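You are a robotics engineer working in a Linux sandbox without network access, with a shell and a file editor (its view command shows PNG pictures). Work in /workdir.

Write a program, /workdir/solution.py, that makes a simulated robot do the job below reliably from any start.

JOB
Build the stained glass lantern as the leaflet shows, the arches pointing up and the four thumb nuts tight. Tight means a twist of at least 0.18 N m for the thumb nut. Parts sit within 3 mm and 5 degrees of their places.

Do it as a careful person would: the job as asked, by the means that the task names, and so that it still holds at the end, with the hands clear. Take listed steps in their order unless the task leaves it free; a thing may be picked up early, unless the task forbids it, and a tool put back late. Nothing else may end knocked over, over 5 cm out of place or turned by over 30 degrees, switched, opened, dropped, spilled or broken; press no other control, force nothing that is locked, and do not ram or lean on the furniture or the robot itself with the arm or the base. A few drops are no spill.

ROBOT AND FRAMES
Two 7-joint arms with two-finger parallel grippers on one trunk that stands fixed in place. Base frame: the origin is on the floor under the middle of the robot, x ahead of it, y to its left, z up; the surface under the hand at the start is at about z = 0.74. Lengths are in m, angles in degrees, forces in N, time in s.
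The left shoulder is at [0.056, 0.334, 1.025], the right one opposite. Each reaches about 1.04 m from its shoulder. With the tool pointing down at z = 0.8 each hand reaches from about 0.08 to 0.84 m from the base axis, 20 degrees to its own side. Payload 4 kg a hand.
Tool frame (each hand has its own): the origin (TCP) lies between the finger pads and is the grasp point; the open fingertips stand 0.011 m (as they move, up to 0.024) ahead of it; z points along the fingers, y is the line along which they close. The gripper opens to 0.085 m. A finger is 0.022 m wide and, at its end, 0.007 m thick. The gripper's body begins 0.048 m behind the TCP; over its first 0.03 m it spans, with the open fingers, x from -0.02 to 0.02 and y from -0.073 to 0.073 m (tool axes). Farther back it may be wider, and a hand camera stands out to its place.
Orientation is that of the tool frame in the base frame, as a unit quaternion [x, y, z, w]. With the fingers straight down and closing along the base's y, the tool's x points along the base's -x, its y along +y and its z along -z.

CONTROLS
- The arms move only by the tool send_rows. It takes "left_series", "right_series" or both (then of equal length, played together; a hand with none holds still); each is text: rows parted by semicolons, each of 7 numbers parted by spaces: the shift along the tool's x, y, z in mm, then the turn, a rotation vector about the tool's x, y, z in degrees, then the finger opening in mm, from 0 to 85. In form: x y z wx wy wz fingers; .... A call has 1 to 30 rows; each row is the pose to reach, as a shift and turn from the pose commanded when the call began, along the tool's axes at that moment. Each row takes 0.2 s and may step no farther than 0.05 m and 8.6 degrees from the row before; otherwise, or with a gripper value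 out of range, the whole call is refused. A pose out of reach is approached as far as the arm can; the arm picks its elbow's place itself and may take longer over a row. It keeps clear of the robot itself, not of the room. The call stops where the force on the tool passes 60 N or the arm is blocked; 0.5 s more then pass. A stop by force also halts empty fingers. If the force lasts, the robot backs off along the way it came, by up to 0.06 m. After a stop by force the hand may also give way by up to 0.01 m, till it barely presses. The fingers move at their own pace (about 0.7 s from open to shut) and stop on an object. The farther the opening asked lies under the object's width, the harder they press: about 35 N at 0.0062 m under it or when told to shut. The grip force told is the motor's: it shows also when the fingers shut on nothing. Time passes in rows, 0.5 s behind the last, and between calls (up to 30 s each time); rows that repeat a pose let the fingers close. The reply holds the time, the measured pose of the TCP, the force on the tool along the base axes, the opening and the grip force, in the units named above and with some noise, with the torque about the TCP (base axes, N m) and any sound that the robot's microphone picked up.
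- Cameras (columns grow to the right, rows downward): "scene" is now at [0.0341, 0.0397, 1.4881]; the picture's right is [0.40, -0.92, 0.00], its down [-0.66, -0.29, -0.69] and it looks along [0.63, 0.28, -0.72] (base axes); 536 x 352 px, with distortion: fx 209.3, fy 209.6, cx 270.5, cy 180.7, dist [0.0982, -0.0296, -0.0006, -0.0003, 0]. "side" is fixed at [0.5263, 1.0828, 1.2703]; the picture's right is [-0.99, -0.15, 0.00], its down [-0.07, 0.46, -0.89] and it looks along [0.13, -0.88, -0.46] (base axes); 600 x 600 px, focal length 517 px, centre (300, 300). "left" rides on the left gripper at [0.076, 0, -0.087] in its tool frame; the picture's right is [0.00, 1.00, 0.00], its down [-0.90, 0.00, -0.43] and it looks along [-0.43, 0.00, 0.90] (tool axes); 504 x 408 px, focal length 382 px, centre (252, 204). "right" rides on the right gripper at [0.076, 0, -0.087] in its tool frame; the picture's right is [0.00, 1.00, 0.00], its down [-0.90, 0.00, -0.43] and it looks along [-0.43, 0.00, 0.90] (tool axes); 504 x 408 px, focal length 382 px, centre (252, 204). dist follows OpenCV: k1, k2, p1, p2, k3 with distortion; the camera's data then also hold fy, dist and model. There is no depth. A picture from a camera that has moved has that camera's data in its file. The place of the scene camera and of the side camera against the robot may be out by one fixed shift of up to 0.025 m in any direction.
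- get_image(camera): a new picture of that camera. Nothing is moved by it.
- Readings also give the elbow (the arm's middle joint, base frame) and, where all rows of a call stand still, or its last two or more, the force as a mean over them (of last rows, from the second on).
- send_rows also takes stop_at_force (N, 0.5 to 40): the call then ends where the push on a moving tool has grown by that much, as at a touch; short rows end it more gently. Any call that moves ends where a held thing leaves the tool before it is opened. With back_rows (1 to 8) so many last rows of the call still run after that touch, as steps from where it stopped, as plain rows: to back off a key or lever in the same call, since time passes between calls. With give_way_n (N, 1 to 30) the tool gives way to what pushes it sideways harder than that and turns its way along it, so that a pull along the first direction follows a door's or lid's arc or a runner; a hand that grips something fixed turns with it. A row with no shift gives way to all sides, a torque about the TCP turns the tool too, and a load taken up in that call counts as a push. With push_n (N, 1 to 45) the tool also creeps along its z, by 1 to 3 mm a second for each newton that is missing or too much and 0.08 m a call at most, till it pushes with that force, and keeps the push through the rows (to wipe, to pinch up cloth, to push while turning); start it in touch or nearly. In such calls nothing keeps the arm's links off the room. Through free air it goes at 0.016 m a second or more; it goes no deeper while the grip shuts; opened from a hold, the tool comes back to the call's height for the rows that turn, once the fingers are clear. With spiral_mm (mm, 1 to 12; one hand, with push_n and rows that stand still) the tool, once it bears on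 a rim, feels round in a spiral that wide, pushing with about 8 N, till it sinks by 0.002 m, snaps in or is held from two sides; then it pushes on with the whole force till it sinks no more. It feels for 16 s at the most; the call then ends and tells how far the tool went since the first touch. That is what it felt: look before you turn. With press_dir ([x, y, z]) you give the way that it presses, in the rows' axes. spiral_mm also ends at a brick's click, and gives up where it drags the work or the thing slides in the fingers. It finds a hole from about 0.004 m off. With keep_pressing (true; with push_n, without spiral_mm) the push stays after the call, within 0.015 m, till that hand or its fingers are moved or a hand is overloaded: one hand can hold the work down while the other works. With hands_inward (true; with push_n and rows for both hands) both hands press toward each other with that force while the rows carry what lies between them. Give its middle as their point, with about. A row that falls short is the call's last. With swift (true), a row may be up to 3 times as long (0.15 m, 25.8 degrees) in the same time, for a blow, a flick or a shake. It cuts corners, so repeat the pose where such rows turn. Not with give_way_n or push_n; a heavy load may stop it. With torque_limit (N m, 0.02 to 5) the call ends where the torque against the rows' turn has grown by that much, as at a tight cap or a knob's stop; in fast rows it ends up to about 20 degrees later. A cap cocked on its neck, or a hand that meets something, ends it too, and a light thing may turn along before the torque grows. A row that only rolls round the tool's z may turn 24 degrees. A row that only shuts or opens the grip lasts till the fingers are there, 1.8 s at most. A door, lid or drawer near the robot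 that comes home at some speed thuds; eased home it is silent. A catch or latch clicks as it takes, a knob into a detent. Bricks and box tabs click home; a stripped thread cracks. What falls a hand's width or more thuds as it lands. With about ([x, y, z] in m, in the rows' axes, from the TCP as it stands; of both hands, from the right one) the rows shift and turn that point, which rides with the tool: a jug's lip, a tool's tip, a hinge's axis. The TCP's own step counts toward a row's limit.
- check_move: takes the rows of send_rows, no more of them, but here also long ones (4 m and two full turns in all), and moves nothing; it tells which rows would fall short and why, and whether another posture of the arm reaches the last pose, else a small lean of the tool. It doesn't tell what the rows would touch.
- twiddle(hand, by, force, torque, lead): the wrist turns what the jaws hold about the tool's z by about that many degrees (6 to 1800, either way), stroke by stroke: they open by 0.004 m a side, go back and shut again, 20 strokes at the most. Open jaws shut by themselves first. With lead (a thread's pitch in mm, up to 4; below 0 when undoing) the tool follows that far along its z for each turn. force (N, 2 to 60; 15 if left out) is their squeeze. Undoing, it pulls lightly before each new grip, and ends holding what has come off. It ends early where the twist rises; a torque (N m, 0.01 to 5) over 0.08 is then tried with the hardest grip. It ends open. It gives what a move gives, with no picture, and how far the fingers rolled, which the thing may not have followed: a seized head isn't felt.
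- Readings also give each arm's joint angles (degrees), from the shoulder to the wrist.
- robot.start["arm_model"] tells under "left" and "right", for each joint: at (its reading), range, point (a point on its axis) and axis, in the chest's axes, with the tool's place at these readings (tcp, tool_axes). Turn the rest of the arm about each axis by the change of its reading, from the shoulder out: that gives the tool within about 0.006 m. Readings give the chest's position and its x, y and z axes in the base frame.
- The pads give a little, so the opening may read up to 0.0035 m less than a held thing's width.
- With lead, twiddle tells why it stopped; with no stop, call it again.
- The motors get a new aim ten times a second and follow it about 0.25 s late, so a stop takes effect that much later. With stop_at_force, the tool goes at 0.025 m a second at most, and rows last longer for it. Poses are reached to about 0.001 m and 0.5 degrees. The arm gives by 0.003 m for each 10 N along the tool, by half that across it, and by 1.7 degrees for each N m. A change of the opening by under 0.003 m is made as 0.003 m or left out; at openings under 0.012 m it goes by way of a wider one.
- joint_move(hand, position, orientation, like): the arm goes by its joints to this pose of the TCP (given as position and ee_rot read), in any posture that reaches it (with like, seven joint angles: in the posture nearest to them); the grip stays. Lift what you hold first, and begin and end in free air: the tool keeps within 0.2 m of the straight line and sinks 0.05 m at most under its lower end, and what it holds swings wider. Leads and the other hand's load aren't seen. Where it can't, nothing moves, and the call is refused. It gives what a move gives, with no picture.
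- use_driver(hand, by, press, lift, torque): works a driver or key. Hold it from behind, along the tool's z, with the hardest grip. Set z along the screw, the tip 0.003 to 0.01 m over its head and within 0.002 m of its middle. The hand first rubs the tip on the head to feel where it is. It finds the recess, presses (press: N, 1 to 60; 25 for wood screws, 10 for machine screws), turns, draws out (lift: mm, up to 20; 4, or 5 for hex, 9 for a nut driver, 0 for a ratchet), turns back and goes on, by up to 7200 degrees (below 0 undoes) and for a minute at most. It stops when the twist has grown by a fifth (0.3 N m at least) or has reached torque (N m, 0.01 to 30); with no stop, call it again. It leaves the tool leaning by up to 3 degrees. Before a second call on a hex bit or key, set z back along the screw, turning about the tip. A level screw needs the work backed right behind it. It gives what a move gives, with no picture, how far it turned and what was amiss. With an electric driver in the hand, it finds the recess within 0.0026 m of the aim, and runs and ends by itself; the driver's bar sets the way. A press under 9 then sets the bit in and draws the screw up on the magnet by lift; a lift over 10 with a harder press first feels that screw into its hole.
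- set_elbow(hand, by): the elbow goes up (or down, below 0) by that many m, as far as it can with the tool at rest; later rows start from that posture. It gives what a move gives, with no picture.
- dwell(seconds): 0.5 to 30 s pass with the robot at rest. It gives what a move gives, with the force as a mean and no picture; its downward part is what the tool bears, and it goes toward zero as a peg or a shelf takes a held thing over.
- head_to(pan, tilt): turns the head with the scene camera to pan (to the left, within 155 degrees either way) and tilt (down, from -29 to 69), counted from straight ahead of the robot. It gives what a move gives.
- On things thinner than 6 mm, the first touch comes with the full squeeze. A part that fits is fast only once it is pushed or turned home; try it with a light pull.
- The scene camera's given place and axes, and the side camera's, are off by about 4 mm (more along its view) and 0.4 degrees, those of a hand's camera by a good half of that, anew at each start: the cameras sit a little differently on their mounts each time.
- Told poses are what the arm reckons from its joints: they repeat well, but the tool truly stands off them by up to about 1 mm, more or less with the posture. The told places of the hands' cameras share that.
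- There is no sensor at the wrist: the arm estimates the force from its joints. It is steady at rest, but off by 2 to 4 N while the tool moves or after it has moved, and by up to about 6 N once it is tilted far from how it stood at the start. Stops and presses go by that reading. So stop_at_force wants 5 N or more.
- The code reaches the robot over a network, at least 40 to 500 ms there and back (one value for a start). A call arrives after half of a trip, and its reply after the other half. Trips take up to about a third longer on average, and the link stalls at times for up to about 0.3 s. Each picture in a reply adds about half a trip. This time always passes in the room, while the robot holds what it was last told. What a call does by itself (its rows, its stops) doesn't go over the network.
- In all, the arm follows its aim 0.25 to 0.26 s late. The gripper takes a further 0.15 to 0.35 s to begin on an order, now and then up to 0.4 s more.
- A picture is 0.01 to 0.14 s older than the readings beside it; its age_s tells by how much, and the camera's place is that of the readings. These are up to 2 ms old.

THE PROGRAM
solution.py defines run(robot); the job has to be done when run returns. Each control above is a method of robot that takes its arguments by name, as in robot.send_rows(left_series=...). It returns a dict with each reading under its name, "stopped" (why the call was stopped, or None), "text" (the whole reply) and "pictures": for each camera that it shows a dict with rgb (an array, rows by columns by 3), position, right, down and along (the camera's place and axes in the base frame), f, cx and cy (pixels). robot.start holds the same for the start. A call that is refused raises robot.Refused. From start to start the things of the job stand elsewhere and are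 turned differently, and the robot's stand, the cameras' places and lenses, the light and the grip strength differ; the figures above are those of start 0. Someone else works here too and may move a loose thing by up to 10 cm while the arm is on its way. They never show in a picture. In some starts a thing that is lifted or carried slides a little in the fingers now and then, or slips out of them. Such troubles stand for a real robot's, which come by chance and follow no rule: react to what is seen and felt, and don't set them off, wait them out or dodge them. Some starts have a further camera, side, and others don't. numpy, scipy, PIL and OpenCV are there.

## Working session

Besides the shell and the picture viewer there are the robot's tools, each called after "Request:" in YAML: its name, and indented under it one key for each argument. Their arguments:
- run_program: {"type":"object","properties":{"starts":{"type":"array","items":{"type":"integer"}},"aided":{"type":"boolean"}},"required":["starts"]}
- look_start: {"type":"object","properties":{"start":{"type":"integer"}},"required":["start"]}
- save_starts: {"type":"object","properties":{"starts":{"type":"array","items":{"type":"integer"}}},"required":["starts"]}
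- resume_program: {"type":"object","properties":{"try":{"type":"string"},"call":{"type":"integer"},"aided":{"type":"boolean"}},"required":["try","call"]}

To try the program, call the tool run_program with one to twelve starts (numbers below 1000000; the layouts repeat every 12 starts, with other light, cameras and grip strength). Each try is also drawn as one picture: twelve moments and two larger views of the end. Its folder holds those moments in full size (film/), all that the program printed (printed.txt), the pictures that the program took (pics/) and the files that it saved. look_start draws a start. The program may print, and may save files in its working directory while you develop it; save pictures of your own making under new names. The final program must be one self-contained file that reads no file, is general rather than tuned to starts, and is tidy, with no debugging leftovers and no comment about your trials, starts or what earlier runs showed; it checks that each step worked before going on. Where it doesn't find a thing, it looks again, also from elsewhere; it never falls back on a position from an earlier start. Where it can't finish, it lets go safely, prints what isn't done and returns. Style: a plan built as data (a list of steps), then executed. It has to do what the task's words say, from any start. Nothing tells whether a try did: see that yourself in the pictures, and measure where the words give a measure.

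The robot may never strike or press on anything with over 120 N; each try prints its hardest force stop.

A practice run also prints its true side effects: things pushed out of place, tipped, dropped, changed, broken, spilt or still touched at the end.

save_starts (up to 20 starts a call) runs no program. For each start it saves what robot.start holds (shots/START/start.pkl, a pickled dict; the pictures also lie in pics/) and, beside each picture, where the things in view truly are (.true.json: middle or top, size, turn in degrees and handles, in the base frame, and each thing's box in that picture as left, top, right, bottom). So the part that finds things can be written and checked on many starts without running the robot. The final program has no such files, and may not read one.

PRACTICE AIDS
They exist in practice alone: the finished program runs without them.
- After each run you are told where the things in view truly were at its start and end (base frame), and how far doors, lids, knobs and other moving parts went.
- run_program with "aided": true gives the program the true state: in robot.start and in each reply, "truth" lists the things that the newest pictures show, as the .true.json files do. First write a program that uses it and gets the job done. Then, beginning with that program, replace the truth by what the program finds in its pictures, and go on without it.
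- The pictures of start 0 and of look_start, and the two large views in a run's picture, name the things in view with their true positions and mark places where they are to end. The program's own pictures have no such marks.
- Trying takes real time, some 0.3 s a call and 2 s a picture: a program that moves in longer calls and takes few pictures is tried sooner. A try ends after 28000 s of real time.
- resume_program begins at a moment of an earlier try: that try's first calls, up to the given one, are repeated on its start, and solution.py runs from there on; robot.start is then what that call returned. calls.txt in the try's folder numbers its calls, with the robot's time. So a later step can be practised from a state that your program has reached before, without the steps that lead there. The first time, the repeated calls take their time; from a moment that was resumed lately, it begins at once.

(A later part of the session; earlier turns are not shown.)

Request:
run_program:
  starts: [60,61,62,63,64,65,66,67,68,69,70,71]

```text
start 60: the program ran to its end; ended at 1729 s after 453 calls; force stops 0; side effects: none; picture: runs/016_start60/film.png
truly, at the start (base frame, m): lantern base middle [0.647, 0.197, 0.807], turned -2.0 degrees; corner post middle [0.44, 0.192, 0.801], turned -74.0 degrees; corner post middle [0.458, 0.128, 0.801], turned -74.0 degrees; corner post middle [0.504, 0.21, 0.801], turned -74.0 degrees; corner post middle [0.522, 0.146, 0.801], turned -74.0 degrees; candle middle [0.838, 0.111, 0.765], turned -135.0 degrees; blue pane middle [0.739, 0.372, 0.798], turned -89.0 degrees; red pane middle [0.635, 0.37, 0.798], turned -89.0 degrees; green pane middle [0.791, 0.372, 0.798], turned -89.0 degrees; yellow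 pane middle [0.687, 0.371, 0.798], turned -89.0 degrees; crown plate middle [0.516, 0.487, 0.749], turned 42.0 degrees; lantern roof middle [0.43, -0.003, 0.775], turned 76.0 degrees; thumb nut middle [0.617, -0.135, 0.754], turned -166.0 degrees; thumb nut middle [0.692, -0.001, 0.754], turned -74.0 degrees; thumb nut middle [0.565, -0.113, 0.754], turned 105.0 degrees; thumb nut middle [0.567, -0.192, 0.754], turned -144.0 degrees
truly, at the end (base frame, m): lantern base middle [0.647, 0.197, 0.807], turned -2.0 degrees; corner post middle [0.6, 0.153, 0.808], turned -92.0 degrees; corner post middle [0.691, 0.15, 0.808], turned -92.0 degrees; corner post middle [0.694, 0.242, 0.808], turned -92.0 degrees; corner post middle [0.602, 0.245, 0.808], turned -92.0 degrees; candle middle [0.648, 0.197, 0.783], turned -107.0 degrees; blue pane middle [0.646, 0.151, 0.81], turned 178.0 degrees; red pane middle [0.693, 0.196, 0.81], turned 88.0 degrees; green pane middle [0.647, 0.243, 0.81], turned 178.0 degrees; yellow pane middle [0.601, 0.199, 0.81], turned 89.0 degrees; crown plate middle [0.647, 0.197, 0.872], turned -1.0 degrees; lantern roof middle [0.647, 0.197, 0.908], turned 106.0 degrees; thumb nut middle [0.694, 0.242, 0.881], turned -130.0 degrees; thumb nut middle [0.692, 0.15, 0.881], turned -70.0 degrees; thumb nut middle [0.6, 0.153, 0.881], turned 140.0 degrees; thumb nut middle [0.602, 0.245, 0.881], turned -125.0 degrees
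The lantern is built.

start 61: the program ran to its end; ended at 2305 s after 699 calls; force stops 0; side effects: none; picture: runs/016_start61/film.png
truly, at the start (base frame, m): lantern base middle [0.558, 0.102, 0.807], turned -53.0 degrees; corner post middle [0.519, -0.073, 0.801], turned -84.0 degrees; corner post middle [0.526, -0.139, 0.801], turned -84.0 degrees; corner post middle [0.585, -0.066, 0.801], turned -84.0 degrees; corner post middle [0.591, -0.132, 0.801], turned -84.0 degrees; candle middle [0.883, -0.064, 0.765], turned -90.0 degrees; blue pane middle [0.662, 0.268, 0.798], turned -91.0 degrees; red pane middle [0.558, 0.269, 0.798], turned -91.0 degrees; green pane middle [0.714, 0.267, 0.798], turned -91.0 degrees; yellow pane middle [0.61, 0.268, 0.798], turned -91.0 degrees; crown plate middle [0.586, 0.454, 0.749], turned -65.0 degrees; lantern roof middle [0.601, -0.238, 0.775], turned 71.0 degrees; thumb nut middle [0.702, -0.075, 0.754], turned -20.0 degrees; thumb nut middle [0.707, -0.248, 0.754], turned -116.0 degrees; thumb nut middle [0.698, 0.145, 0.754], turned -106.0 degrees; thumb nut middle [0.821, -0.09, 0.754], turned -29.0 degrees
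truly, at the end (base frame, m): lantern base middle [0.558, 0.102, 0.807], turned -53.0 degrees; corner post middle [0.494, 0.111, 0.808], turned -143.0 degrees; corner post middle [0.623, 0.093, 0.808], turned -142.0 degrees; corner post middle [0.549, 0.037, 0.808], turned -143.0 degrees; corner post middle [0.567, 0.166, 0.808], turned -143.0 degrees; candle middle [0.559, 0.101, 0.783], turned -174.0 degrees; blue pane middle [0.522, 0.074, 0.81], turned 127.0 degrees; red pane middle [0.586, 0.066, 0.81], turned -143.0 degrees; green pane middle [0.595, 0.129, 0.81], turned 127.0 degrees; yellow pane middle [0.531, 0.138, 0.81], turned -143.0 degrees; crown plate middle [0.559, 0.102, 0.872], turned -143.0 degrees; lantern roof middle [0.601, -0.238, 0.775], turned 71.0 degrees; thumb nut middle [0.549, 0.038, 0.881], turned -11.0 degrees; thumb nut middle [0.623, 0.093, 0.881], turned -56.0 degrees; thumb nut middle [0.494, 0.111, 0.881], turned -135.0 degrees; thumb nut middle [0.567, 0.166, 0.881], turned -19.0 degrees
Trying to mount a post: the fingers missed the post.
Trying to mount a post: the fingers missed the post.
Trying to mount a post: the post is not seen in its seat.
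Trying to mount a post: the post is not where it was.
Trying to mount a post: the fingers missed the post.
Trying to mount a post: the post is not seen in its seat.
Trying to mount a green pane: the fingers missed the green pane.
Trying to mount a yellow pane: the fingers missed the yellow pane.
Trying to mount a thumb nut: the thumb nut is not where it was.
The lantern is built.

start 62: the program ran to its end; ended at 2629 s after 561 calls; force stops 0; side effects: none; picture: runs/016_start62/film.png
truly, at the start (base frame, m): lantern base middle [0.602, 0.211, 0.807], turned 10.0 degrees; corner post middle [0.54, 0.058, 0.801], turned -73.0 degrees; corner post middle [0.559, -0.005, 0.801], turned -73.0 degrees; corner post middle [0.603, 0.077, 0.801], turned -73.0 degrees; corner post middle [0.622, 0.014, 0.801], turned -73.0 degrees; candle middle [0.763, -0.012, 0.765], turned -76.0 degrees; blue pane middle [0.654, 0.367, 0.798], turned -91.0 degrees; red pane middle [0.55, 0.369, 0.798], turned -91.0 degrees; green pane middle [0.706, 0.366, 0.798], turned -91.0 degrees; yellow pane middle [0.602, 0.368, 0.798], turned -91.0 degrees; crown plate middle [0.612, 0.505, 0.749], turned 171.0 degrees; lantern roof middle [0.752, 0.189, 0.775], turned -179.0 degrees; thumb nut middle [0.742, 0.086, 0.754], turned 73.0 degrees; thumb nut middle [0.871, -0.04, 0.754], turned 23.0 degrees; thumb nut middle [0.488, 0.314, 0.754], turned -11.0 degrees; thumb nut middle [0.532, -0.181, 0.754], turned 180.0 degrees
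truly, at the end (base frame, m): lantern base middle [0.602, 0.212, 0.807], turned 10.0 degrees; corner post middle [0.564, 0.159, 0.808], turned 10.0 degrees; corner post middle [0.64, 0.265, 0.808], turned 10.0 degrees; corner post middle [0.655, 0.174, 0.808], turned -80.0 degrees; corner post middle [0.549, 0.25, 0.808], turned 10.0 degrees; candle middle [0.602, 0.213, 0.783], turned -159.0 degrees; blue pane middle [0.609, 0.167, 0.81], turned -170.0 degrees; red pane middle [0.648, 0.22, 0.81], turned 100.0 degrees; green pane middle [0.594, 0.257, 0.81], turned -171.0 degrees; yellow pane middle [0.556, 0.205, 0.81], turned 99.0 degrees; crown plate middle [0.602, 0.212, 0.872], turned 100.0 degrees; lantern roof middle [0.601, 0.213, 0.908], turned -169.0 degrees; thumb nut middle [0.639, 0.266, 0.881], turned 90.0 degrees; thumb nut middle [0.548, 0.25, 0.881], turned 25.0 degrees; thumb nut middle [0.564, 0.16, 0.881], turned -14.0 degrees; thumb nut middle [0.654, 0.175, 0.881], turned -162.0 degrees
Trying to mount a candle: the candle is not where it was.
Trying to mount a thumb nut: a thumb nut does not get tight.
Trying to mount a thumb nut: a thumb nut does not get tight.
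Trying to mount a thumb nut: a thumb nut does not get tight.
The lantern is built.

start 63: the program ran to its end; ended at 189 s after 83 calls; force stops 0; side effects: none; picture: runs/016_start63/film.png
truly, at the start (base frame, m): lantern base middle [0.601, 0.153, 0.807], turned -147.0 degrees; corner post middle [0.561, 0.001, 0.801], turned -104.0 degrees; corner post middle [0.545, -0.064, 0.801], turned -104.0 degrees; corner post middle [0.625, -0.015, 0.801], turned -104.0 degrees; corner post middle [0.609, -0.079, 0.801], turned -104.0 degrees; candle middle [0.914, -0.114, 0.765], turned -38.0 degrees; blue pane middle [0.703, 0.315, 0.798], turned -90.0 degrees; red pane middle [0.599, 0.315, 0.798], turned -90.0 degrees; green pane middle [0.755, 0.315, 0.798], turned -90.0 degrees; yellow pane middle [0.651, 0.315, 0.798], turned -90.0 degrees; crown plate middle [0.545, 0.504, 0.749], turned -20.0 degrees; lantern roof middle [0.805, 0.134, 0.775], turned -171.0 degrees; thumb nut middle [0.671, -0.16, 0.754], turned -98.0 degrees; thumb nut middle [0.763, -0.001, 0.754], turned 145.0 degrees; thumb nut middle [0.724, -0.21, 0.754], turned 94.0 degrees; thumb nut middle [0.596, -0.269, 0.754], turned 161.0 degrees
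truly, at the end (base frame, m): lantern base middle [0.601, 0.153, 0.807], turned -147.0 degrees; corner post middle [0.561, 0.001, 0.801], turned -104.0 degrees; corner post middle [0.545, -0.064, 0.801], turned -104.0 degrees; corner post middle [0.625, -0.015, 0.801], turned -104.0 degrees; corner post middle [0.609, -0.079, 0.801], turned -104.0 degrees; candle middle [0.968, -0.063, 0.765], turned -47.0 degrees; blue pane middle [0.703, 0.315, 0.798], turned -90.0 degrees; red pane middle [0.599, 0.315, 0.798], turned -90.0 degrees; green pane middle [0.755, 0.315, 0.798], turned -90.0 degrees; yellow pane middle [0.651, 0.315, 0.798], turned -90.0 degrees; crown plate middle [0.545, 0.504, 0.749], turned -20.0 degrees; lantern roof middle [0.805, 0.134, 0.775], turned -171.0 degrees; thumb nut middle [0.671, -0.16, 0.754], turned -98.0 degrees; thumb nut middle [0.763, -0.001, 0.754], turned 145.0 degrees; thumb nut middle [0.724, -0.21, 0.754], turned 94.0 degrees; thumb nut middle [0.596, -0.269, 0.754], turned 161.0 degrees
Trying to mount a candle: the candle is not where it was.
Trying to mount a candle: the robot refused a move: row 13 steps farther than a row can; nothing moved.
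Trying to mount a candle: the robot refused a move: row 13 steps farther than a row can; nothing moved.
Trying to mount a candle: the robot refused a move: row 13 steps farther than a row can; nothing moved.
Trying to mount a candle: the robot refused a move: row 12 steps farther than a row can; nothing moved.
Trying to mount a candle: the robot refused a move: row 13 steps farther than a row can; nothing moved.
Trying to mount a candle: the robot refused a move: row 12 steps farther than a row can; nothing moved.
Trying to mount a candle: the robot refused a move: row 13 steps farther than a row can; nothing moved.
Not done: mount a candle; mount a post; mount a post; mount a post; mount a post; mount a green pane; mount a yellow pane; mount a red pane; mount a blue pane; mount a crown plate; mount a thumb nut; mount a thumb nut; mount a thumb nut; mount a thumb nut; mount a roof.

start 64: the program ran to its end; ended at 1600 s after 409 calls; force stops 0; side effects: none; picture: runs/016_start64/film.png
truly, at the start (base frame, m): lantern base middle [0.512, 0.059, 0.807], turned -77.0 degrees; corner post middle [0.636, -0.045, 0.801], turned -91.0 degrees; corner post middle [0.635, -0.111, 0.801], turned -91.0 degrees; corner post middle [0.702, -0.046, 0.801], turned -91.0 degrees; corner post middle [0.701, -0.112, 0.801], turned -91.0 degrees; candle middle [0.528, -0.124, 0.765], turned -164.0 degrees; blue pane middle [0.622, 0.251, 0.798], turned -68.0 degrees; red pane middle [0.526, 0.212, 0.798], turned -68.0 degrees; green pane middle [0.67, 0.271, 0.798], turned -68.0 degrees; yellow pane middle [0.574, 0.232, 0.798], turned -68.0 degrees; crown plate middle [0.794, 0.312, 0.749], turned -82.0 degrees; lantern roof middle [0.804,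 -0.033, 0.775], turned 109.0 degrees; thumb nut middle [0.493, -0.236, 0.754], turned 108.0 degrees; thumb nut middle [0.665, -0.179, 0.754], turned 149.0 degrees; thumb nut middle [0.63, 0.125, 0.754], turned -108.0 degrees; thumb nut middle [0.593, -0.289, 0.754], turned -15.0 degrees
truly, at the end (base frame, m): lantern base middle [0.512, 0.059, 0.807], turned -77.0 degrees; corner post middle [0.457, 0.093, 0.808], turned -78.0 degrees; corner post middle [0.478, 0.004, 0.808], turned -167.0 degrees; corner post middle [0.568, 0.024, 0.808], turned -76.0 degrees; corner post middle [0.547, 0.114, 0.808], turned -77.0 degrees; candle middle [0.513, 0.058, 0.783], turned 134.0 degrees; blue pane middle [0.467, 0.049, 0.81], turned -77.0 degrees; red pane middle [0.523, 0.014, 0.81], turned 13.0 degrees; green pane middle [0.557, 0.069, 0.81], turned -77.0 degrees; yellow pane middle [0.503, 0.104, 0.81], turned 13.0 degrees; crown plate middle [0.512, 0.059, 0.872], turned -77.0 degrees; lantern roof middle [0.513, 0.059, 0.908], turned 137.0 degrees; thumb nut middle [0.478, 0.004, 0.881], turned 119.0 degrees; thumb nut middle [0.567, 0.025, 0.881], turned 136.0 degrees; thumb nut middle [0.457, 0.094, 0.881], turned -172.0 degrees; thumb nut middle [0.547, 0.114, 0.881], turned 10.0 degrees
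Trying to mount a post: the post is not seen in its seat.
The lantern is built.

start 65: the program ran to its end; ended at 2190 s after 647 calls; force stops 0; side effects: none; picture: runs/016_start65/film.png
truly, at the start (base frame, m): lantern base middle [0.728, 0.154, 0.807], turned 5.0 degrees; corner post middle [0.636, 0.019, 0.801], turned -81.0 degrees; corner post middle [0.646, -0.046, 0.801], turned -81.0 degrees; corner post middle [0.701, 0.029, 0.801], turned -81.0 degrees; corner post middle [0.711, -0.036, 0.801], turned -81.0 degrees; candle middle [0.561, 0.084, 0.765], turned 58.0 degrees; blue pane middle [0.718, 0.317, 0.798], turned -97.0 degrees; red pane middle [0.615, 0.329, 0.798], turned -97.0 degrees; green pane middle [0.77, 0.311, 0.798], turned -97.0 degrees; yellow pane middle [0.666, 0.323, 0.798], turned -97.0 degrees; crown plate middle [0.806, 0.481, 0.749], turned -107.0 degrees; lantern roof middle [0.881, -0.035, 0.775], turned -163.0 degrees; thumb nut middle [0.444, -0.052, 0.754], turned 3.0 degrees; thumb nut middle [0.377, -0.051, 0.754], turned -56.0 degrees; thumb nut middle [0.525, -0.144, 0.754], turned 66.0 degrees; thumb nut middle [0.453, 0.063, 0.754], turned -128.0 degrees
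truly, at the end (base frame, m): lantern base middle [0.649, 0.159, 0.807], turned 16.0 degrees; corner post middle [0.618, 0.102, 0.808], turned -73.0 degrees; corner post middle [0.706, 0.128, 0.808], turned -74.0 degrees; corner post middle [0.681, 0.217, 0.808], turned -74.0 degrees; corner post middle [0.592, 0.191, 0.808], turned -74.0 degrees; candle middle [0.649, 0.159, 0.783], turned 105.0 degrees; blue pane middle [0.662, 0.115, 0.81], turned -164.0 degrees; red pane middle [0.694, 0.172, 0.81], turned 106.0 degrees; green pane middle [0.637, 0.204, 0.81], turned -164.0 degrees; yellow pane middle [0.606, 0.146, 0.81], turned 106.0 degrees; crown plate middle [0.649, 0.16, 0.872], turned -164.0 degrees; lantern roof middle [0.881, -0.035, 0.775], turned -163.0 degrees; thumb nut middle [0.681, 0.216, 0.881], turned 54.0 degrees; thumb nut middle [0.706, 0.128, 0.881], turned -35.0 degrees; thumb nut middle [0.592, 0.191, 0.881], turned 92.0 degrees; thumb nut middle [0.618, 0.102, 0.881], turned -91.0 degrees
Trying to bring the base within reach: the base did not follow the hand.
Trying to mount a crown plate: the crown plate is not where it was.
Trying to mount a thumb nut: a thumb nut does not get tight.
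Trying to mount a thumb nut: the thumb nut is not between the fingers.
Trying to mount a thumb nut: the left arm was stopped: stopped in row 5 (left hand): the held thing left the tool; the commanded pose is now the measured one.
Trying to mount a thumb nut: the thumb nut is not between the fingers.
Trying to mount a thumb nut: the thumb nut is not between the fingers.
Trying to mount a thumb nut: the thumb nut is not between the fingers.
Trying to mount a thumb nut: the thumb nut is not between the fingers.
Trying to mount a thumb nut: the thumb nut is not between the fingers.
Not done: mount a thumb nut; mount a roof.

start 66: the program ran to its end; ended at 1803 s after 520 calls; force stops 0; side effects: none; picture: runs/016_start66/film.png
truly, at the start (base frame, m): lantern base middle [0.658, 0.055, 0.807], turned 175.0 degrees; corner post middle [0.604, -0.07, 0.801], turned -92.0 degrees; corner post middle [0.602, -0.136, 0.801], turned -92.0 degrees; corner post middle [0.67, -0.072, 0.801], turned -92.0 degrees; corner post middle [0.668, -0.138, 0.801], turned -92.0 degrees; candle middle [0.812, -0.047, 0.765], turned -27.0 degrees; blue pane middle [0.664, 0.232, 0.798], turned -87.0 degrees; red pane middle [0.56, 0.227, 0.798], turned -87.0 degrees; green pane middle [0.716, 0.234, 0.798], turned -87.0 degrees; yellow pane middle [0.612, 0.229, 0.798], turned -87.0 degrees; crown plate middle [0.847, 0.398, 0.749], turned 179.0 degrees; lantern roof middle [0.859, -0.144, 0.775], turned 167.0 degrees; thumb nut middle [0.74, -0.221, 0.754], turned -23.0 degrees; thumb nut middle [0.51, -0.134, 0.754], turned 98.0 degrees; thumb nut middle [0.993, -0.201, 0.754], turned -20.0 degrees; thumb nut middle [0.759, -0.145, 0.754], turned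 60.0 degrees
truly, at the end (base frame, m): lantern base middle [0.622, 0.071, 0.807], turned 177.0 degrees; corner post middle [0.671, 0.113, 0.808], turned -94.0 degrees; corner post middle [0.579, 0.118, 0.808], turned -93.0 degrees; corner post middle [0.574, 0.027, 0.808], turned -93.0 degrees; corner post middle [0.666, 0.021, 0.808], turned -93.0 degrees; candle middle [0.623, 0.07, 0.783], turned -25.0 degrees; blue pane middle [0.626, 0.116, 0.81], turned -3.0 degrees; red pane middle [0.577, 0.073, 0.81], turned -93.0 degrees; green pane middle [0.621, 0.024, 0.81], turned -3.0 degrees; yellow pane middle [0.668, 0.067, 0.81], turned -93.0 degrees; crown plate middle [0.623, 0.07, 0.872], turned 176.0 degrees; lantern roof middle [0.622, 0.07, 0.908], turned -166.0 degrees; thumb nut middle [0.574, 0.027, 0.881], turned -19.0 degrees; thumb nut middle [0.671, 0.113, 0.881], turned 125.0 degrees; thumb nut middle [0.666, 0.021, 0.881], turned -10.0 degrees; thumb nut middle [0.579, 0.119, 0.881], turned 27.0 degrees
Trying to mount a candle: the candle is not where it was.
Trying to mount a candle: the candle is not where it was.
The lantern is built.

start 67: the program ran to its end; ended at 1398 s after 568 calls; force stops 1, the hardest at 60 N; side effects: none; picture: runs/016_start67/film.png
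truly, at the start (base frame, m): lantern base middle [0.675, 0.168, 0.807], turned -87.0 degrees; corner post middle [0.621, 0.025, 0.801], turned -107.0 degrees; corner post middle [0.602, -0.038, 0.801], turned -107.0 degrees; corner post middle [0.684, 0.006, 0.801], turned -107.0 degrees; corner post middle [0.665, -0.057, 0.801], turned -107.0 degrees; candle middle [0.774, -0.032, 0.765], turned 148.0 degrees; blue pane middle [0.683, 0.336, 0.798], turned -80.0 degrees; red pane middle [0.581, 0.318, 0.798], turned -80.0 degrees; green pane middle [0.734, 0.345, 0.798], turned -80.0 degrees; yellow pane middle [0.632, 0.327, 0.798], turned -80.0 degrees; crown plate middle [0.743, 0.524, 0.749], turned -131.0 degrees; lantern roof middle [0.826, 0.168, 0.775], turned -18.0 degrees; thumb nut middle [0.544, 0.214, 0.754], turned 13.0 degrees; thumb nut middle [0.572, -0.121, 0.754], turned -103.0 degrees; thumb nut middle [0.537, -0.059, 0.754], turned -64.0 degrees; thumb nut middle [0.457, 0.092, 0.754], turned -146.0 degrees
truly, at the end (base frame, m): lantern base middle [0.662, 0.165, 0.807], turned -81.0 degrees; corner post middle [0.611, 0.203, 0.808], turned -81.0 degrees; corner post middle [0.625, 0.112, 0.808], turned -81.0 degrees; corner post middle [0.715, 0.126, 0.808], turned -81.0 degrees; corner post middle [0.702, 0.217, 0.808], turned -82.0 degrees; candle middle [0.663, 0.164, 0.783], turned 174.0 degrees; blue pane middle [0.618, 0.158, 0.81], turned -82.0 degrees; red pane middle [0.67, 0.119, 0.81], turned 9.0 degrees; green pane middle [0.709, 0.171, 0.81], turned -82.0 degrees; yellow pane middle [0.657, 0.21, 0.81], turned 9.0 degrees; crown plate middle [0.664, 0.165, 0.872], turned -172.0 degrees; lantern roof middle [0.826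, 0.168, 0.775], turned -18.0 degrees; thumb nut middle [0.544, 0.214, 0.754], turned 13.0 degrees; thumb nut middle [0.572, -0.121, 0.754], turned -103.0 degrees; thumb nut middle [0.537, -0.059, 0.754], turned -64.0 degrees; thumb nut middle [0.611, 0.204, 0.881], turned -117.0 degrees
Trying to mount a post: the post is not seen in its seat.
Trying to mount a thumb nut: a thumb nut does not get tight.
Trying to mount a thumb nut: the thumb nut is not between the fingers.
Trying to mount a thumb nut: the thumb nut is not between the fingers.
Trying to mount a thumb nut: the thumb nut is not between the fingers.
Trying to mount a thumb nut: the left arm was stopped: stopped in row 5 (left hand): the force on the tool passed its limit at 60 N (the readings are from after the stop); the commanded pose is now the measured one.
Trying to mount a thumb nut: the left arm was stopped: stopped in row 5 (left hand): the held thing left the tool; the commanded pose is now the measured one.
Trying to mount a thumb nut: the thumb nut is not between the fingers.
Trying to mount a thumb nut: the thumb nut is not between the fingers.
Not done: mount a thumb nut; mount a thumb nut; mount a thumb nut; mount a thumb nut; mount a roof.

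start 68: the program ran to its end; ended at 1869 s after 558 calls; force stops 0; side effects: none; picture: runs/016_start68/film.png
truly, at the start (base frame, m): lantern base middle [0.652, 0.002, 0.807], turned 164.0 degrees; corner post middle [0.613, -0.126, 0.801], turned -88.0 degrees; corner post middle [0.615, -0.192, 0.801], turned -88.0 degrees; corner post middle [0.679, -0.124, 0.801], turned -88.0 degrees; corner post middle [0.68, -0.19, 0.801], turned -88.0 degrees; candle middle [0.745, -0.14, 0.765], turned 20.0 degrees; blue pane middle [0.718, 0.158, 0.798], turned -88.0 degrees; red pane middle [0.614, 0.154, 0.798], turned -88.0 degrees; green pane middle [0.77, 0.16, 0.798], turned -88.0 degrees; yellow pane middle [0.666, 0.156, 0.798], turned -88.0 degrees; crown plate middle [0.74, 0.341, 0.749], turned -86.0 degrees; lantern roof middle [0.719, -0.341, 0.775], turned -172.0 degrees; thumb nut middle [0.489, 0.075, 0.754], turned -96.0 degrees; thumb nut middle [0.434, -0.228, 0.754], turned -64.0 degrees; thumb nut middle [0.905, -0.303, 0.754], turned 98.0 degrees; thumb nut middle [0.51, -0.187, 0.754], turned 126.0 degrees
truly, at the end (base frame, m): lantern base middle [0.588, -0.001, 0.807], turned 162.0 degrees; corner post middle [0.559, 0.056, 0.808], turned 163.0 degrees; corner post middle [0.646, 0.029, 0.808], turned -18.0 degrees; corner post middle [0.618, -0.059, 0.808], turned -107.0 degrees; corner post middle [0.531, -0.031, 0.808], turned -17.0 degrees; candle middle [0.589, -0.001, 0.783], turned 93.0 degrees; blue pane middle [0.603, 0.043, 0.81], turned -18.0 degrees; red pane middle [0.545, 0.012, 0.81], turned -108.0 degrees; green pane middle [0.574, -0.045, 0.81], turned -18.0 degrees; yellow pane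 middle [0.632, -0.016, 0.81], turned -108.0 degrees; crown plate middle [0.589, -0.002, 0.872], turned -107.0 degrees; lantern roof middle [0.719, -0.341, 0.775], turned -172.0 degrees; thumb nut middle [0.531, -0.031, 0.881], turned -128.0 degrees; thumb nut middle [0.646, 0.028, 0.881], turned -36.0 degrees; thumb nut middle [0.618, -0.059, 0.881], turned 71.0 degrees; thumb nut middle [0.558, 0.056, 0.881], turned 114.0 degrees
Trying to tell the panes apart: the pane rack has moved.
Trying to mount a post: the right arm was stopped: stopped in row 5 (right hand): the held thing left the tool; the commanded pose is now the measured one.
Trying to mount a post: the fingers missed the post.
Trying to mount a thumb nut: the right arm was stopped: stopped in row 5 (right hand): the held thing left the tool; the commanded pose is now the measured one.
The lantern is built.

start 69: the program ran to its end; ended at 1528 s after 435 calls; force stops 0; side effects: none; picture: runs/016_start69/film.png
truly, at the start (base frame, m): lantern base middle [0.596, 0.058, 0.807], turned -89.0 degrees; corner post middle [0.441, -0.079, 0.801], turned -94.0 degrees; corner post middle [0.437, -0.145, 0.801], turned -94.0 degrees; corner post middle [0.507, -0.083, 0.801], turned -94.0 degrees; corner post middle [0.502, -0.149, 0.801], turned -94.0 degrees; candle middle [0.727, -0.162, 0.765], turned 49.0 degrees; blue pane middle [0.702, 0.219, 0.798], turned -92.0 degrees; red pane middle [0.598, 0.224, 0.798], turned -92.0 degrees; green pane middle [0.754, 0.217, 0.798], turned -92.0 degrees; yellow pane middle [0.65, 0.221, 0.798], turned -92.0 degrees; crown plate middle [0.424, 0.259, 0.749], turned -114.0 degrees; lantern roof middle [0.678, -0.286, 0.775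], turned -49.0 degrees; thumb nut middle [0.811, -0.088, 0.754], turned 167.0 degrees; thumb nut middle [0.487, -0.22, 0.754], turned -119.0 degrees; thumb nut middle [0.669, -0.068, 0.754], turned 134.0 degrees; thumb nut middle [0.649, -0.129, 0.754], turned -122.0 degrees
truly, at the end (base frame, m): lantern base middle [0.596, 0.058, 0.807], turned -89.0 degrees; corner post middle [0.55, 0.103, 0.808], turned -89.0 degrees; corner post middle [0.551, 0.011, 0.808], turned -89.0 degrees; corner post middle [0.643, 0.012, 0.808], turned -89.0 degrees; corner post middle [0.642, 0.104, 0.808], turned -90.0 degrees; candle middle [0.597, 0.058, 0.783], turned 124.0 degrees; blue pane middle [0.551, 0.057, 0.81], turned -89.0 degrees; red pane middle [0.597, 0.012, 0.81], turned 1.0 degrees; green pane middle [0.643, 0.058, 0.81], turned -89.0 degrees; yellow pane middle [0.596, 0.104, 0.81], turned 1.0 degrees; crown plate middle [0.596, 0.058, 0.872], turned -179.0 degrees; lantern roof middle [0.596, 0.058, 0.908], turned -18.0 degrees; thumb nut middle [0.642, 0.104, 0.881], turned -105.0 degrees; thumb nut middle [0.55, 0.103, 0.881], turned -105.0 degrees; thumb nut middle [0.551, 0.011, 0.881], turned 96.0 degrees; thumb nut middle [0.643, 0.012, 0.881], turned -136.0 degrees
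Trying to mount a post: the post holder is not where it was.
The lantern is built.

start 70: the program ran to its end; ended at 1790 s after 483 calls; force stops 0; side effects: none; picture: runs/016_start70/film.png
truly, at the start (base frame, m): lantern base middle [0.548, 0.075, 0.807], turned 93.0 degrees; corner post middle [0.516, -0.066, 0.801], turned -111.0 degrees; corner post middle [0.492, -0.128, 0.801], turned -111.0 degrees; corner post middle [0.577, -0.09, 0.801], turned -111.0 degrees; corner post middle [0.553, -0.152, 0.801], turned -111.0 degrees; candle middle [0.705, -0.071, 0.765], turned 178.0 degrees; blue pane middle [0.653, 0.215, 0.798], turned -90.0 degrees; red pane middle [0.549, 0.215, 0.798], turned -90.0 degrees; green pane middle [0.705, 0.215, 0.798], turned -90.0 degrees; yellow pane middle [0.601, 0.215, 0.798], turned -90.0 degrees; crown plate middle [0.546, 0.413, 0.749], turned -156.0 degrees; lantern roof middle [0.821, 0.011, 0.775], turned -64.0 degrees; thumb nut middle [0.708, -0.244, 0.754], turned -61.0 degrees; thumb nut middle [0.58, -0.292, 0.754], turned 143.0 degrees; thumb nut middle [0.882, -0.123, 0.754], turned 153.0 degrees; thumb nut middle [0.694, 0.027, 0.754], turned 66.0 degrees
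truly, at the end (base frame, m): lantern base middle [0.548, 0.075, 0.807], turned 93.0 degrees; corner post middle [0.595, 0.031, 0.808], turned -87.0 degrees; corner post middle [0.591, 0.123, 0.808], turned -88.0 degrees; corner post middle [0.499, 0.119, 0.808], turned -87.0 degrees; corner post middle [0.503, 0.027, 0.808], turned -87.0 degrees; candle middle [0.547, 0.075, 0.783], turned -138.0 degrees; blue pane middle [0.593, 0.078, 0.81], turned -88.0 degrees; red pane middle [0.546, 0.121, 0.81], turned 2.0 degrees; green pane middle [0.502, 0.074, 0.81], turned -88.0 degrees; yellow pane middle [0.55, 0.029, 0.81], turned 3.0 degrees; crown plate middle [0.547, 0.075, 0.872], turned -177.0 degrees; lantern roof middle [0.547, 0.075, 0.908], turned -62.0 degrees; thumb nut middle [0.499, 0.119, 0.881], turned -83.0 degrees; thumb nut middle [0.591, 0.123, 0.881], turned 176.0 degrees; thumb nut middle [0.503, 0.027, 0.881], turned 153.0 degrees; thumb nut middle [0.595, 0.031, 0.881], turned 56.0 degrees
Trying to mount a post: the post is not seen in its seat.
Trying to mount a post: the post is not seen in its seat.
Trying to mount a thumb nut: the thumb nut is not where it was.
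The lantern is built.

start 71: the program ran to its end; ended at 1605 s after 466 calls; force stops 0; side effects: none; picture: runs/016_start71/film.png
truly, at the start (base frame, m): lantern base middle [0.652, 0.144, 0.807], turned -75.0 degrees; corner post middle [0.564, -0.017, 0.801], turned -94.0 degrees; corner post middle [0.56, -0.083, 0.801], turned -94.0 degrees; corner post middle [0.63, -0.021, 0.801], turned -94.0 degrees; corner post middle [0.626, -0.087, 0.801], turned -94.0 degrees; candle middle [0.526, -0.164, 0.765], turned -106.0 degrees; blue pane middle [0.666, 0.324, 0.798], turned -86.0 degrees; red pane middle [0.562, 0.317, 0.798], turned -86.0 degrees; green pane middle [0.717, 0.328, 0.798], turned -86.0 degrees; yellow pane middle [0.614, 0.321, 0.798], turned -86.0 degrees; crown plate middle [0.503, 0.483, 0.749], turned -3.0 degrees; lantern roof middle [0.805, 0.019, 0.775], turned 160.0 degrees; thumb nut middle [0.905, -0.057, 0.754], turned 24.0 degrees; thumb nut middle [0.498, 0.1, 0.754], turned 31.0 degrees; thumb nut middle [0.659, -0.151, 0.754], turned 108.0 degrees; thumb nut middle [0.741, -0.148, 0.754], turned 15.0 degrees
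truly, at the end (base frame, m): lantern base middle [0.652, 0.143, 0.807], turned -75.0 degrees; corner post middle [0.596, 0.175, 0.808], turned -75.0 degrees; corner post middle [0.62, 0.087, 0.808], turned -74.0 degrees; corner post middle [0.709, 0.112, 0.808], turned -74.0 degrees; corner post middle [0.685, 0.2, 0.808], turned -74.0 degrees; candle middle [0.653, 0.143, 0.783], turned -17.0 degrees; blue pane middle [0.608, 0.131, 0.81], turned -75.0 degrees; red pane middle [0.664, 0.099, 0.81], turned 16.0 degrees; green pane middle [0.697, 0.156, 0.81], turned -75.0 degrees; yellow pane middle [0.641, 0.187, 0.81], turned 15.0 degrees; crown plate middle [0.653, 0.143, 0.872], turned -74.0 degrees; lantern roof middle [0.653, 0.143, 0.908], turned 175.0 degrees; thumb nut middle [0.685, 0.2, 0.881], turned 98.0 degrees; thumb nut middle [0.596, 0.176, 0.881], turned 32.0 degrees; thumb nut middle [0.62, 0.087, 0.881], turned 90.0 degrees; thumb nut middle [0.709, 0.111, 0.881], turned 47.0 degrees
Trying to mount a thumb nut: the left arm was stopped: stopped in row 5 (left hand): the held thing left the tool; the commanded pose is now the measured one.
The lantern is built.
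```

```bash
cd /workdir && for n in 62 65 67; do echo "== $n"; grep -n "twiddle\|TROUBLE" runs/016_start$n/log.txt | cut -c1-260; done
```

```text
== 62
33:!! TROUBLE in take : the candle is not where it was | call 42 v 22
248:   >> twiddle None 950.0 [0.564, 0.1586, 0.8977] t 686.6
249:   >> twiddle None 890.0 [0.5645, 0.1583, 0.8958] t 758.4
250:   >> twiddle None 720.0 [0.5646, 0.1583, 0.8955] t 821.0
251:   >> twiddle None 550.0 [0.5641, 0.1587, 0.896] t 882.0
252:   >> twiddle None 321.0 [0.5651, 0.1588, 0.8971] t 946.2
253:!! TROUBLE in mount : a thumb nut does not get tight | call 324 v 110
264:   >> twiddle None 950.0 [0.5641, 0.1585, 0.8943] t 1089.2
265:   >> twiddle None 720.0 [0.5634, 0.1591, 0.8953] t 1151.8
266:   >> twiddle the twist at the wrist rose to the torque asked for 460.0 [0.5644, 0.1575, 0.8952] t 1225.9
283:   >> twiddle None 890.0 [0.655, 0.1741, 0.8985] t 1327.7
284:   >> twiddle None 900.0 [0.655, 0.1741, 0.8967] t 1399.6
285:   >> twiddle None 540.0 [0.6556, 0.1737, 0.8956] t 1459.5
286:   >> twiddle the twist at the wrist rose to the torque asked for 180.0 [0.6552, 0.1736, 0.896] t 1500.4
311:   >> twiddle None 920.0 [0.6405, 0.2643, 0.897] t 1630.9
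312:   >> twiddle None 900.0 [0.6396, 0.2646, 0.8958] t 1703.3
313:   >> twiddle None 720.0 [0.6403, 0.2647, 0.8952] t 1766.1
314:   >> twiddle None 429.0 [0.6395, 0.2649, 0.896] t 1829.1
315:   >> twiddle None 718.0 [0.6396, 0.2651, 0.8968] t 1905.5
316:!! TROUBLE in mount : a thumb nut does not get tight | call 431 v 142
327:   >> twiddle the twist at the wrist rose to the torque asked for 212.0 [0.6406, 0.264, 0.8934] t 2019.1
349:   >> twiddle None 930.0 [0.5484, 0.2496, 0.8971] t 2146.7
350:   >> twiddle None 900.0 [0.5484, 0.2501, 0.894] t 2219.5
351:   >> twiddle None 900.0 [0.5488, 0.2497, 0.8945] t 2299.2
352:   >> twiddle None 721.0 [0.5488, 0.2497, 0.8944] t 2371.4
353:   >> twiddle None 541.0 [0.5488, 0.2497, 0.8956] t 2436.1
354:!! TROUBLE in mount : a thumb nut does not get tight | call 502 v 163
365:   >> twiddle the twist at the wrist rose to the torque asked for 571.0 [0.5481, 0.2504, 0.894] t 2585.4
== 65
20:!! TROUBLE in bring_base_within_reach : the base did not follow the hand | call 41 v 19
225:!! TROUBLE in take : the crown plate is not where it was | call 279 v 96
258:   >> twiddle None 940.0 [0.6197, 0.1132, 0.8966] t 711.2
259:   >> twiddle None 710.0 [0.6188, 0.1135, 0.8951] t 770.6
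260:   >> twiddle None 613.0 [0.6182, 0.1139, 0.8934] t 849.2
261:   >> twiddle the twist at the wrist rose to the torque asked for 2.0 [0.6192, 0.1139, 0.8937] t 870.7
276:   >> twiddle None 880.0 [0.7093, 0.1285, 0.8976] t 967.1
277:   >> twiddle None 720.0 [0.7097, 0.1286, 0.8955] t 1026.3
278:   >> twiddle None 609.0 [0.7092, 0.1287, 0.8941] t 1091.9
279:   >> twiddle the twist at the wrist rose to the torque asked for 171.0 [0.7094, 0.1282, 0.8937] t 1147.3
293:   >> twiddle None 910.0 [0.6951, 0.2191, 0.8977] t 1242.0
294:   >> twiddle None 900.0 [0.6944, 0.2189, 0.8956] t 1313.9
295:   >> twiddle None 433.0 [0.6947, 0.219, 0.8953] t 1379.4
296:   >> twiddle the twist at the wrist rose to the torque asked for 1.0 [0.6946, 0.2191, 0.8955] t 1400.5
314:   >> twiddle None 920.0 [0.6039, 0.2042, 0.8974] t 1502.6
315:   >> twiddle None 900.0 [0.6034, 0.2047, 0.8944] t 1575.1
316:   >> twiddle None 420.0 [0.6043, 0.2045, 0.8933] t 1635.6
317:   >> twiddle the grip shut on nothing 0.0 [0.5969, 0.2179, 0.8895] t 1653.4
318:!! TROUBLE in mount : a thumb nut does not get tight | call 425 v 140
329:!! TROUBLE in mount : the thumb nut is not between the fingers | call 457 v 152
341:!! TROUBLE in mount : the left arm was stopped: stopped in row 5 (left hand): the held thing left the tool; the commanded pose is now the measured one | call 488 v 164
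352:!! TROUBLE in mount : the thumb nut is not between the fingers | call 519 v 176
363:!! TROUBLE in mount : the thumb nut is not between the fingers | call 550 v 188
374:!! TROUBLE in mount : the thumb nut is not between the fingers | call 581 v 200
385:!! TROUBLE in mount : the thumb nut is not between the fingers | call 612 v 212
396:!! TROUBLE in mount : the thumb nut is not between the fingers | call 643 v 224
== 67
94:!! TROUBLE in mount : the post is not seen in its seat | call 146 v 52
249:   >> twiddle None 910.0 [0.6135, 0.2158, 0.8986] t 721.0
250:   >> twiddle None 900.0 [0.6133, 0.2162, 0.8963] t 793.2
251:   >> twiddle None 420.0 [0.6133, 0.2156, 0.8956] t 868.1
252:   >> twiddle the grip shut on nothing 0.0 [0.6092, 0.2253, 0.8918] t 885.8
253:!! TROUBLE in mount : a thumb nut does not get tight | call 347 v 115
264:!! TROUBLE in mount : the thumb nut is not between the fingers | call 378 v 127
275:!! TROUBLE in mount : the thumb nut is not between the fingers | call 409 v 139
286:!! TROUBLE in mount : the thumb nut is not between the fingers | call 440 v 151
299:!! TROUBLE in mount : the left arm was stopped: stopped in row 5 (left hand): the force on the tool passed its limit at 60 N (the readings are from after the stop); the commanded pose is now the measured one | call 471 v 163
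330:!! TROUBLE in mount : the left arm was stopped: stopped in row 5 (left hand): the held thing left the tool; the commanded pose is now the measured one | call 502 v 175
360:!! TROUBLE in mount : the thumb nut is not between the fingers | call 533 v 187
390:!! TROUBLE in mount : the thumb nut is not between the fingers | call 564 v 199
```

```bash
cd /workdir && echo "== 63"; grep -v "seek" runs/016_start63/log.txt | sed -n 15,50p | cut -c1-240
```

```text
== 63
   tell_top_from_bottom ('green pane', 0)
   tell_top_from_bottom ('blue pane', 0)
   tell_top_from_bottom ('yellow pane', 0)
   tell_top_from_bottom ('red pane', 0)
* mount candle | call 38 v 20 t 86.1
* pick_up candle | call 38 v 20 t 86.1
   fit v20 candle 0.67 n 110 d [-1.99 -3.39  1.2   0.    0.   -0.  ] at [ 915.84 -113.52  741.2     0.      0.     -0.  ]
   fit v21 candle 0.00 n 105 d [0. 0. 0. 0. 0. 0.] at [ 915.84 -113.52  740.      0.      0.     -0.  ]
!! TROUBLE in take : the candle is not where it was | call 43 v 22
* free_hands | call 43 v 22 t 102.6
* find_again candle | call 45 v 22 t 106.4
!! TROUBLE in find_again : the robot refused a move: row 13 steps farther than a row can; nothing moved | call 52 v 24
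* free_hands | call 52 v 24 t 125.7
* find_again candle | call 52 v 24 t 125.7
!! TROUBLE in find_again : the robot refused a move: row 13 steps farther than a row can; nothing moved | call 57 v 26
* free_hands | call 57 v 26 t 135.1
* find_again candle | call 57 v 26 t 135.1
!! TROUBLE in find_again : the robot refused a move: row 13 steps farther than a row can; nothing moved | call 62 v 28
* free_hands | call 62 v 28 t 144.4
* find_again candle | call 62 v 28 t 144.4
!! TROUBLE in find_again : the robot refused a move: row 12 steps farther than a row can; nothing moved | call 67 v 30
* free_hands | call 67 v 30 t 153.8
* find_again candle | call 67 v 30 t 153.8
!! TROUBLE in find_again : the robot refused a move: row 13 steps farther than a row can; nothing moved | call 72 v 32
* free_hands | call 72 v 32 t 163.2
* find_again candle | call 72 v 32 t 163.2
!! TROUBLE in find_again : the robot refused a move: row 12 steps farther than a row can; nothing moved | call 77 v 34
* free_hands | call 77 v 34 t 172.6
* find_again candle | call 77 v 34 t 172.6
!! TROUBLE in find_again : the robot refused a move: row 13 steps farther than a row can; nothing moved | call 82 v 36
* finish | call 82 v 36 t 182.1
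* free_hands | call 82 v 36 t 182.1
cpu 22 calls 83 pics 36
```

```bash
cd /workdir && ls runs/016_start67 runs/016_start67/film && grep -n -i twiddle runs/016_start67/calls.txt | cut -c1-400; sed -n 340,352p runs/016_start67/calls.txt | cut -c1-300; sed -n 232,266p runs/016_start67/log.txt | cut -c1-250
```

```text
runs/016_start67:
calls.txt
film
film.png
log.txt
pics
printed.txt
shots.pkl
solution.py
states.pkl

runs/016_start67/film:
00_0s.png
01_57s.png
02_90s.png
03_146s.png
04_210s.png
05_303s.png
06_388s.png
07_537s.png
08_868s.png
09_1134s.png
10_1259s.png
11_1398s.png
344:344 721.0 s twiddle
345:345 793.2 s twiddle
346:346 868.1 s twiddle
347:347 885.8 s twiddle
340 652.9 s get_image
341 654.5 s send_rows
342 654.6 s get_image
343 657.4 s send_rows
344 721.0 s twiddle
345 793.2 s twiddle
346 868.1 s twiddle
347 885.8 s twiddle
348 887.2 s send_rows
349 889.1 s send_rows
350 890.5 s send_rows
351 894.6 s send_rows
352 894.7 s get_image
   align (array([ 0.28, -0.08,  0.39, -0.07, -0.04,  0.11]), 'spare 85', array([-0.3, -1.9, -3.6]), 'call', 321)
   lower ('11.0 went 11.20', 'F', array([ 0.2, -2.6, -3.5]), '')
   lower ('5.2 went 3.90', 'F', array([ 0.2, -2. , -0.8]), '')
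   fit v109 base 0.78 n 570 d [ 0.1   0.23 -0.34  0.    0.    0.04] at [663.23 173.89 739.66   0.     0.   -86.4 ]
   fit v109 crown plate 0.86 n 385 d [ 0.37 -0.02  0.11  0.24  0.11 -0.05] at [663.6  173.87 862.77   0.24   0.11 -86.45]
* mount thumb nut | call 327 v 110 t 630.5
   fit v110 thumb nut 0.94 n 89 d [ 0.27 -0.69  0.02  0.    0.    0.  ] at [457.86  90.95 740.02   0.    -0.     0.  ]
   fit v111 thumb nut 0.88 n 97 d [ 0.12 -0.11 -0.02  0.    0.    0.  ] at [457.98  90.84 739.98   0.    -0.     0.  ]
   take ('left', 'tilt 0 roll 2 bend 35 spare 267 gap 26.0', array([-1.9,  0.1,  4.4]), array([ 27.4,  42.9,  -5.4, 102.3,   6.2,  35.1,  -6.7]), 'call', 334)
   fit v112 thumb nut 0.81 n 98 d [ 0.25  0.24  0.31 -0.01  0.23 -0.  ] at [613.45 217.05 896.75  -0.22  -0.38  18.57]
   best v112 thumb nut 0.81 d [ 0.26  0.23  0.28 -0.05  0.29 -0.01]
   see_load ('slide', array([ 0.05, -0.31, -0.93, -0.13, -0.2 ,  0.  ]))
   fit v112 base 0.81 n 192 d [ 0.52 -0.14  0.53  0.    0.    0.03] at [663.75 173.75 740.19   0.     0.   -86.37]
   fit v113 base 0.86 n 146 d [ 0.37 -0.15  0.19  0.    0.   -0.  ] at [664.11 173.59 740.19   0.     0.   -86.38]
   fit v114 base 0.78 n 139 d [-0.45  0.25  0.04  0.   -0.    0.02] at [663.66 173.84 740.04   0.    -0.   -86.36]
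   align (array([-0.1 ,  0.07,  0.16, -0.26,  0.24, -0.08]), 'spare 137', array([-0.8, -0.7, -0.7]), 'call', 342)
   lower ('11.0 went 4.80', 'F', array([ 0.5, -0.4, -0.4]), 'stopped in row 10 (left hand): the force on the tool changed by as much as was asked; the ')
   >> twiddle None 910.0 [0.6135, 0.2158, 0.8986] t 721.0
   >> twiddle None 900.0 [0.6133, 0.2162, 0.8963] t 793.2
   >> twiddle None 420.0 [0.6133, 0.2156, 0.8956] t 868.1
   >> twiddle the grip shut on nothing 0.0 [0.6092, 0.2253, 0.8918] t 885.8
!! TROUBLE in mount : a thumb nut does not get tight | call 347 v 115
* free_hands | call 347 v 115 t 885.8
* find_again thumb nut | call 350 v 115 t 890.5
   tell_top_from_bottom ('thumb nut', 1)
   search ('thumb nut', True, 'v115-119', 'mid', array([617.55, 201.97, 882.41]), 'lean 0 low 127.7', 'in', 'thumb nut', '')
   tell_top_from_bottom ('thumb nut', 0)
   search ('thumb nut', True, 'v120-124', 'mid', array([617.57, 201.73, 882.16]), 'lean 0 low 127.4', 'in', 'thumb nut', '')
* mount thumb nut | call 370 v 125 t 933.1
   fit v125 thumb nut 0.96 n 73 d [-0.11 -0.09  0.13  0.    0.    0.  ] at [ 617.46  201.64  867.54    0.     -0.   -105.04]
   fit v126 thumb nut 0.80 n 81 d [ 0.38 -0.33 -0.11  0.    0.   -0.  ] at [ 617.83  201.31  867.3     0.     -0.   -105.04]
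   take ('left', 'tilt 0 roll -32 bend 65 spare 137 gap 25.2', array([ 0.2, -0.1,  1.8]), array([-15.2,  60.8, -69.8,  70.2,  55.5,  83.2,  -2.6]), 'call', 377)
!! TROUBLE in mount : the thumb nut is not between the fingers | call 378 v 127
* free_hands | call 378 v 127 t 957.1
* find_again thumb nut | call 381 v 127 t 962.2
```

```bash
cd /workdir && for n in 60 61 64 66 68 69 70 71; do echo "== $n"; grep "twiddle" runs/016_start$n/log.txt | sed 's/the twist at the wrist rose to the torque asked for/TIGHT/; s/   >> twiddle //' | awk '{printf "%s %s %s | ", $1,$2,$5; if ($1!="None") printf "\n"}'; done
```

```text
== 60
None 920.0 0.8976] | None 720.0 0.8969] | TIGHT 513.0 0.8962] | 
None 890.0 0.8964] | None 900.0 0.8951] | None 720.0 0.8938] | TIGHT 227.0 0.8942] | 
None 900.0 0.8976] | None 720.0 0.8969] | None 720.0 0.896] | None 428.0 0.8964] | TIGHT 397.0 0.8966] | 
None 900.0 0.8978] | None 720.0 0.8963] | TIGHT 553.0 0.8958] | 
== 61
None 750.0 0.8977] | None 900.0 0.8962] | TIGHT 502.0 0.8949] | 
None 900.0 0.8977] | None 720.0 0.8958] | TIGHT 586.0 0.8946] | 
None 910.0 0.8971] | None 900.0 0.8955] | TIGHT 333.0 0.8941] | 
None 880.0 0.8982] | None 910.0 0.8971] | TIGHT 373.0 0.8973] | 
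== 64
None 930.0 0.8966] | None 900.0 0.895] | TIGHT 322.0 0.8945] | 
None 920.0 0.8966] | None 720.0 0.8945] | TIGHT 508.0 0.8942] | 
None 870.0 0.8968] | None 720.0 0.8943] | TIGHT 579.0 0.8933] | 
None 890.0 0.8997] | None 720.0 0.8979] | TIGHT 553.0 0.8965] | 
== 66
None 910.0 0.897] | None 720.0 0.8949] | TIGHT 502.0 0.8937] | 
None 840.0 0.8973] | None 900.0 0.8939] | TIGHT 424.0 0.892] | 
None 900.0 0.8963] | None 900.0 0.8938] | TIGHT 372.0 0.8943] | 
None 880.0 0.8972] | None 720.0 0.8967] | TIGHT 578.0 0.8949] | 
== 68
None 900.0 0.8971] | None 720.0 0.8954] | TIGHT 562.0 0.8941] | 
None 900.0 0.8973] | None 900.0 0.8947] | TIGHT 372.0 0.8935] | 
None 910.0 0.897] | None 900.0 0.8938] | TIGHT 428.0 0.8932] | 
None 850.0 0.8968] | None 720.0 0.8948] | TIGHT 579.0 0.8936] | 
== 69
None 920.0 0.8981] | None 890.0 0.8973] | TIGHT 322.0 0.8971] | 
None 900.0 0.8971] | None 890.0 0.8958] | TIGHT 373.0 0.895] | 
None 850.0 0.897] | None 910.0 0.895] | TIGHT 398.0 0.8943] | 
None 920.0 0.8969] | None 900.0 0.8954] | TIGHT 322.0 0.8942] | 
== 70
None 900.0 0.896] | None 900.0 0.893] | TIGHT 373.0 0.8924] | 
None 890.0 0.8981] | None 710.0 0.8969] | TIGHT 553.0 0.8957] | 
None 850.0 0.8971] | None 900.0 0.8953] | TIGHT 399.0 0.8943] | 
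None 900.0 0.8971] | None 720.0 0.8948] | TIGHT 552.0 0.8934] | 
== 71
None 920.0 0.8977] | None 890.0 0.896] | TIGHT 322.0 0.8952] | 
None 880.0 0.8959] | None 710.0 0.8943] | TIGHT 579.0 0.8941] | 
None 890.0 0.898] | None 720.0 0.8966] | TIGHT 553.0 0.8951] | 
None 920.0 0.8979] | None 720.0 0.8968] | TIGHT 502.0 0.8962] | 
```

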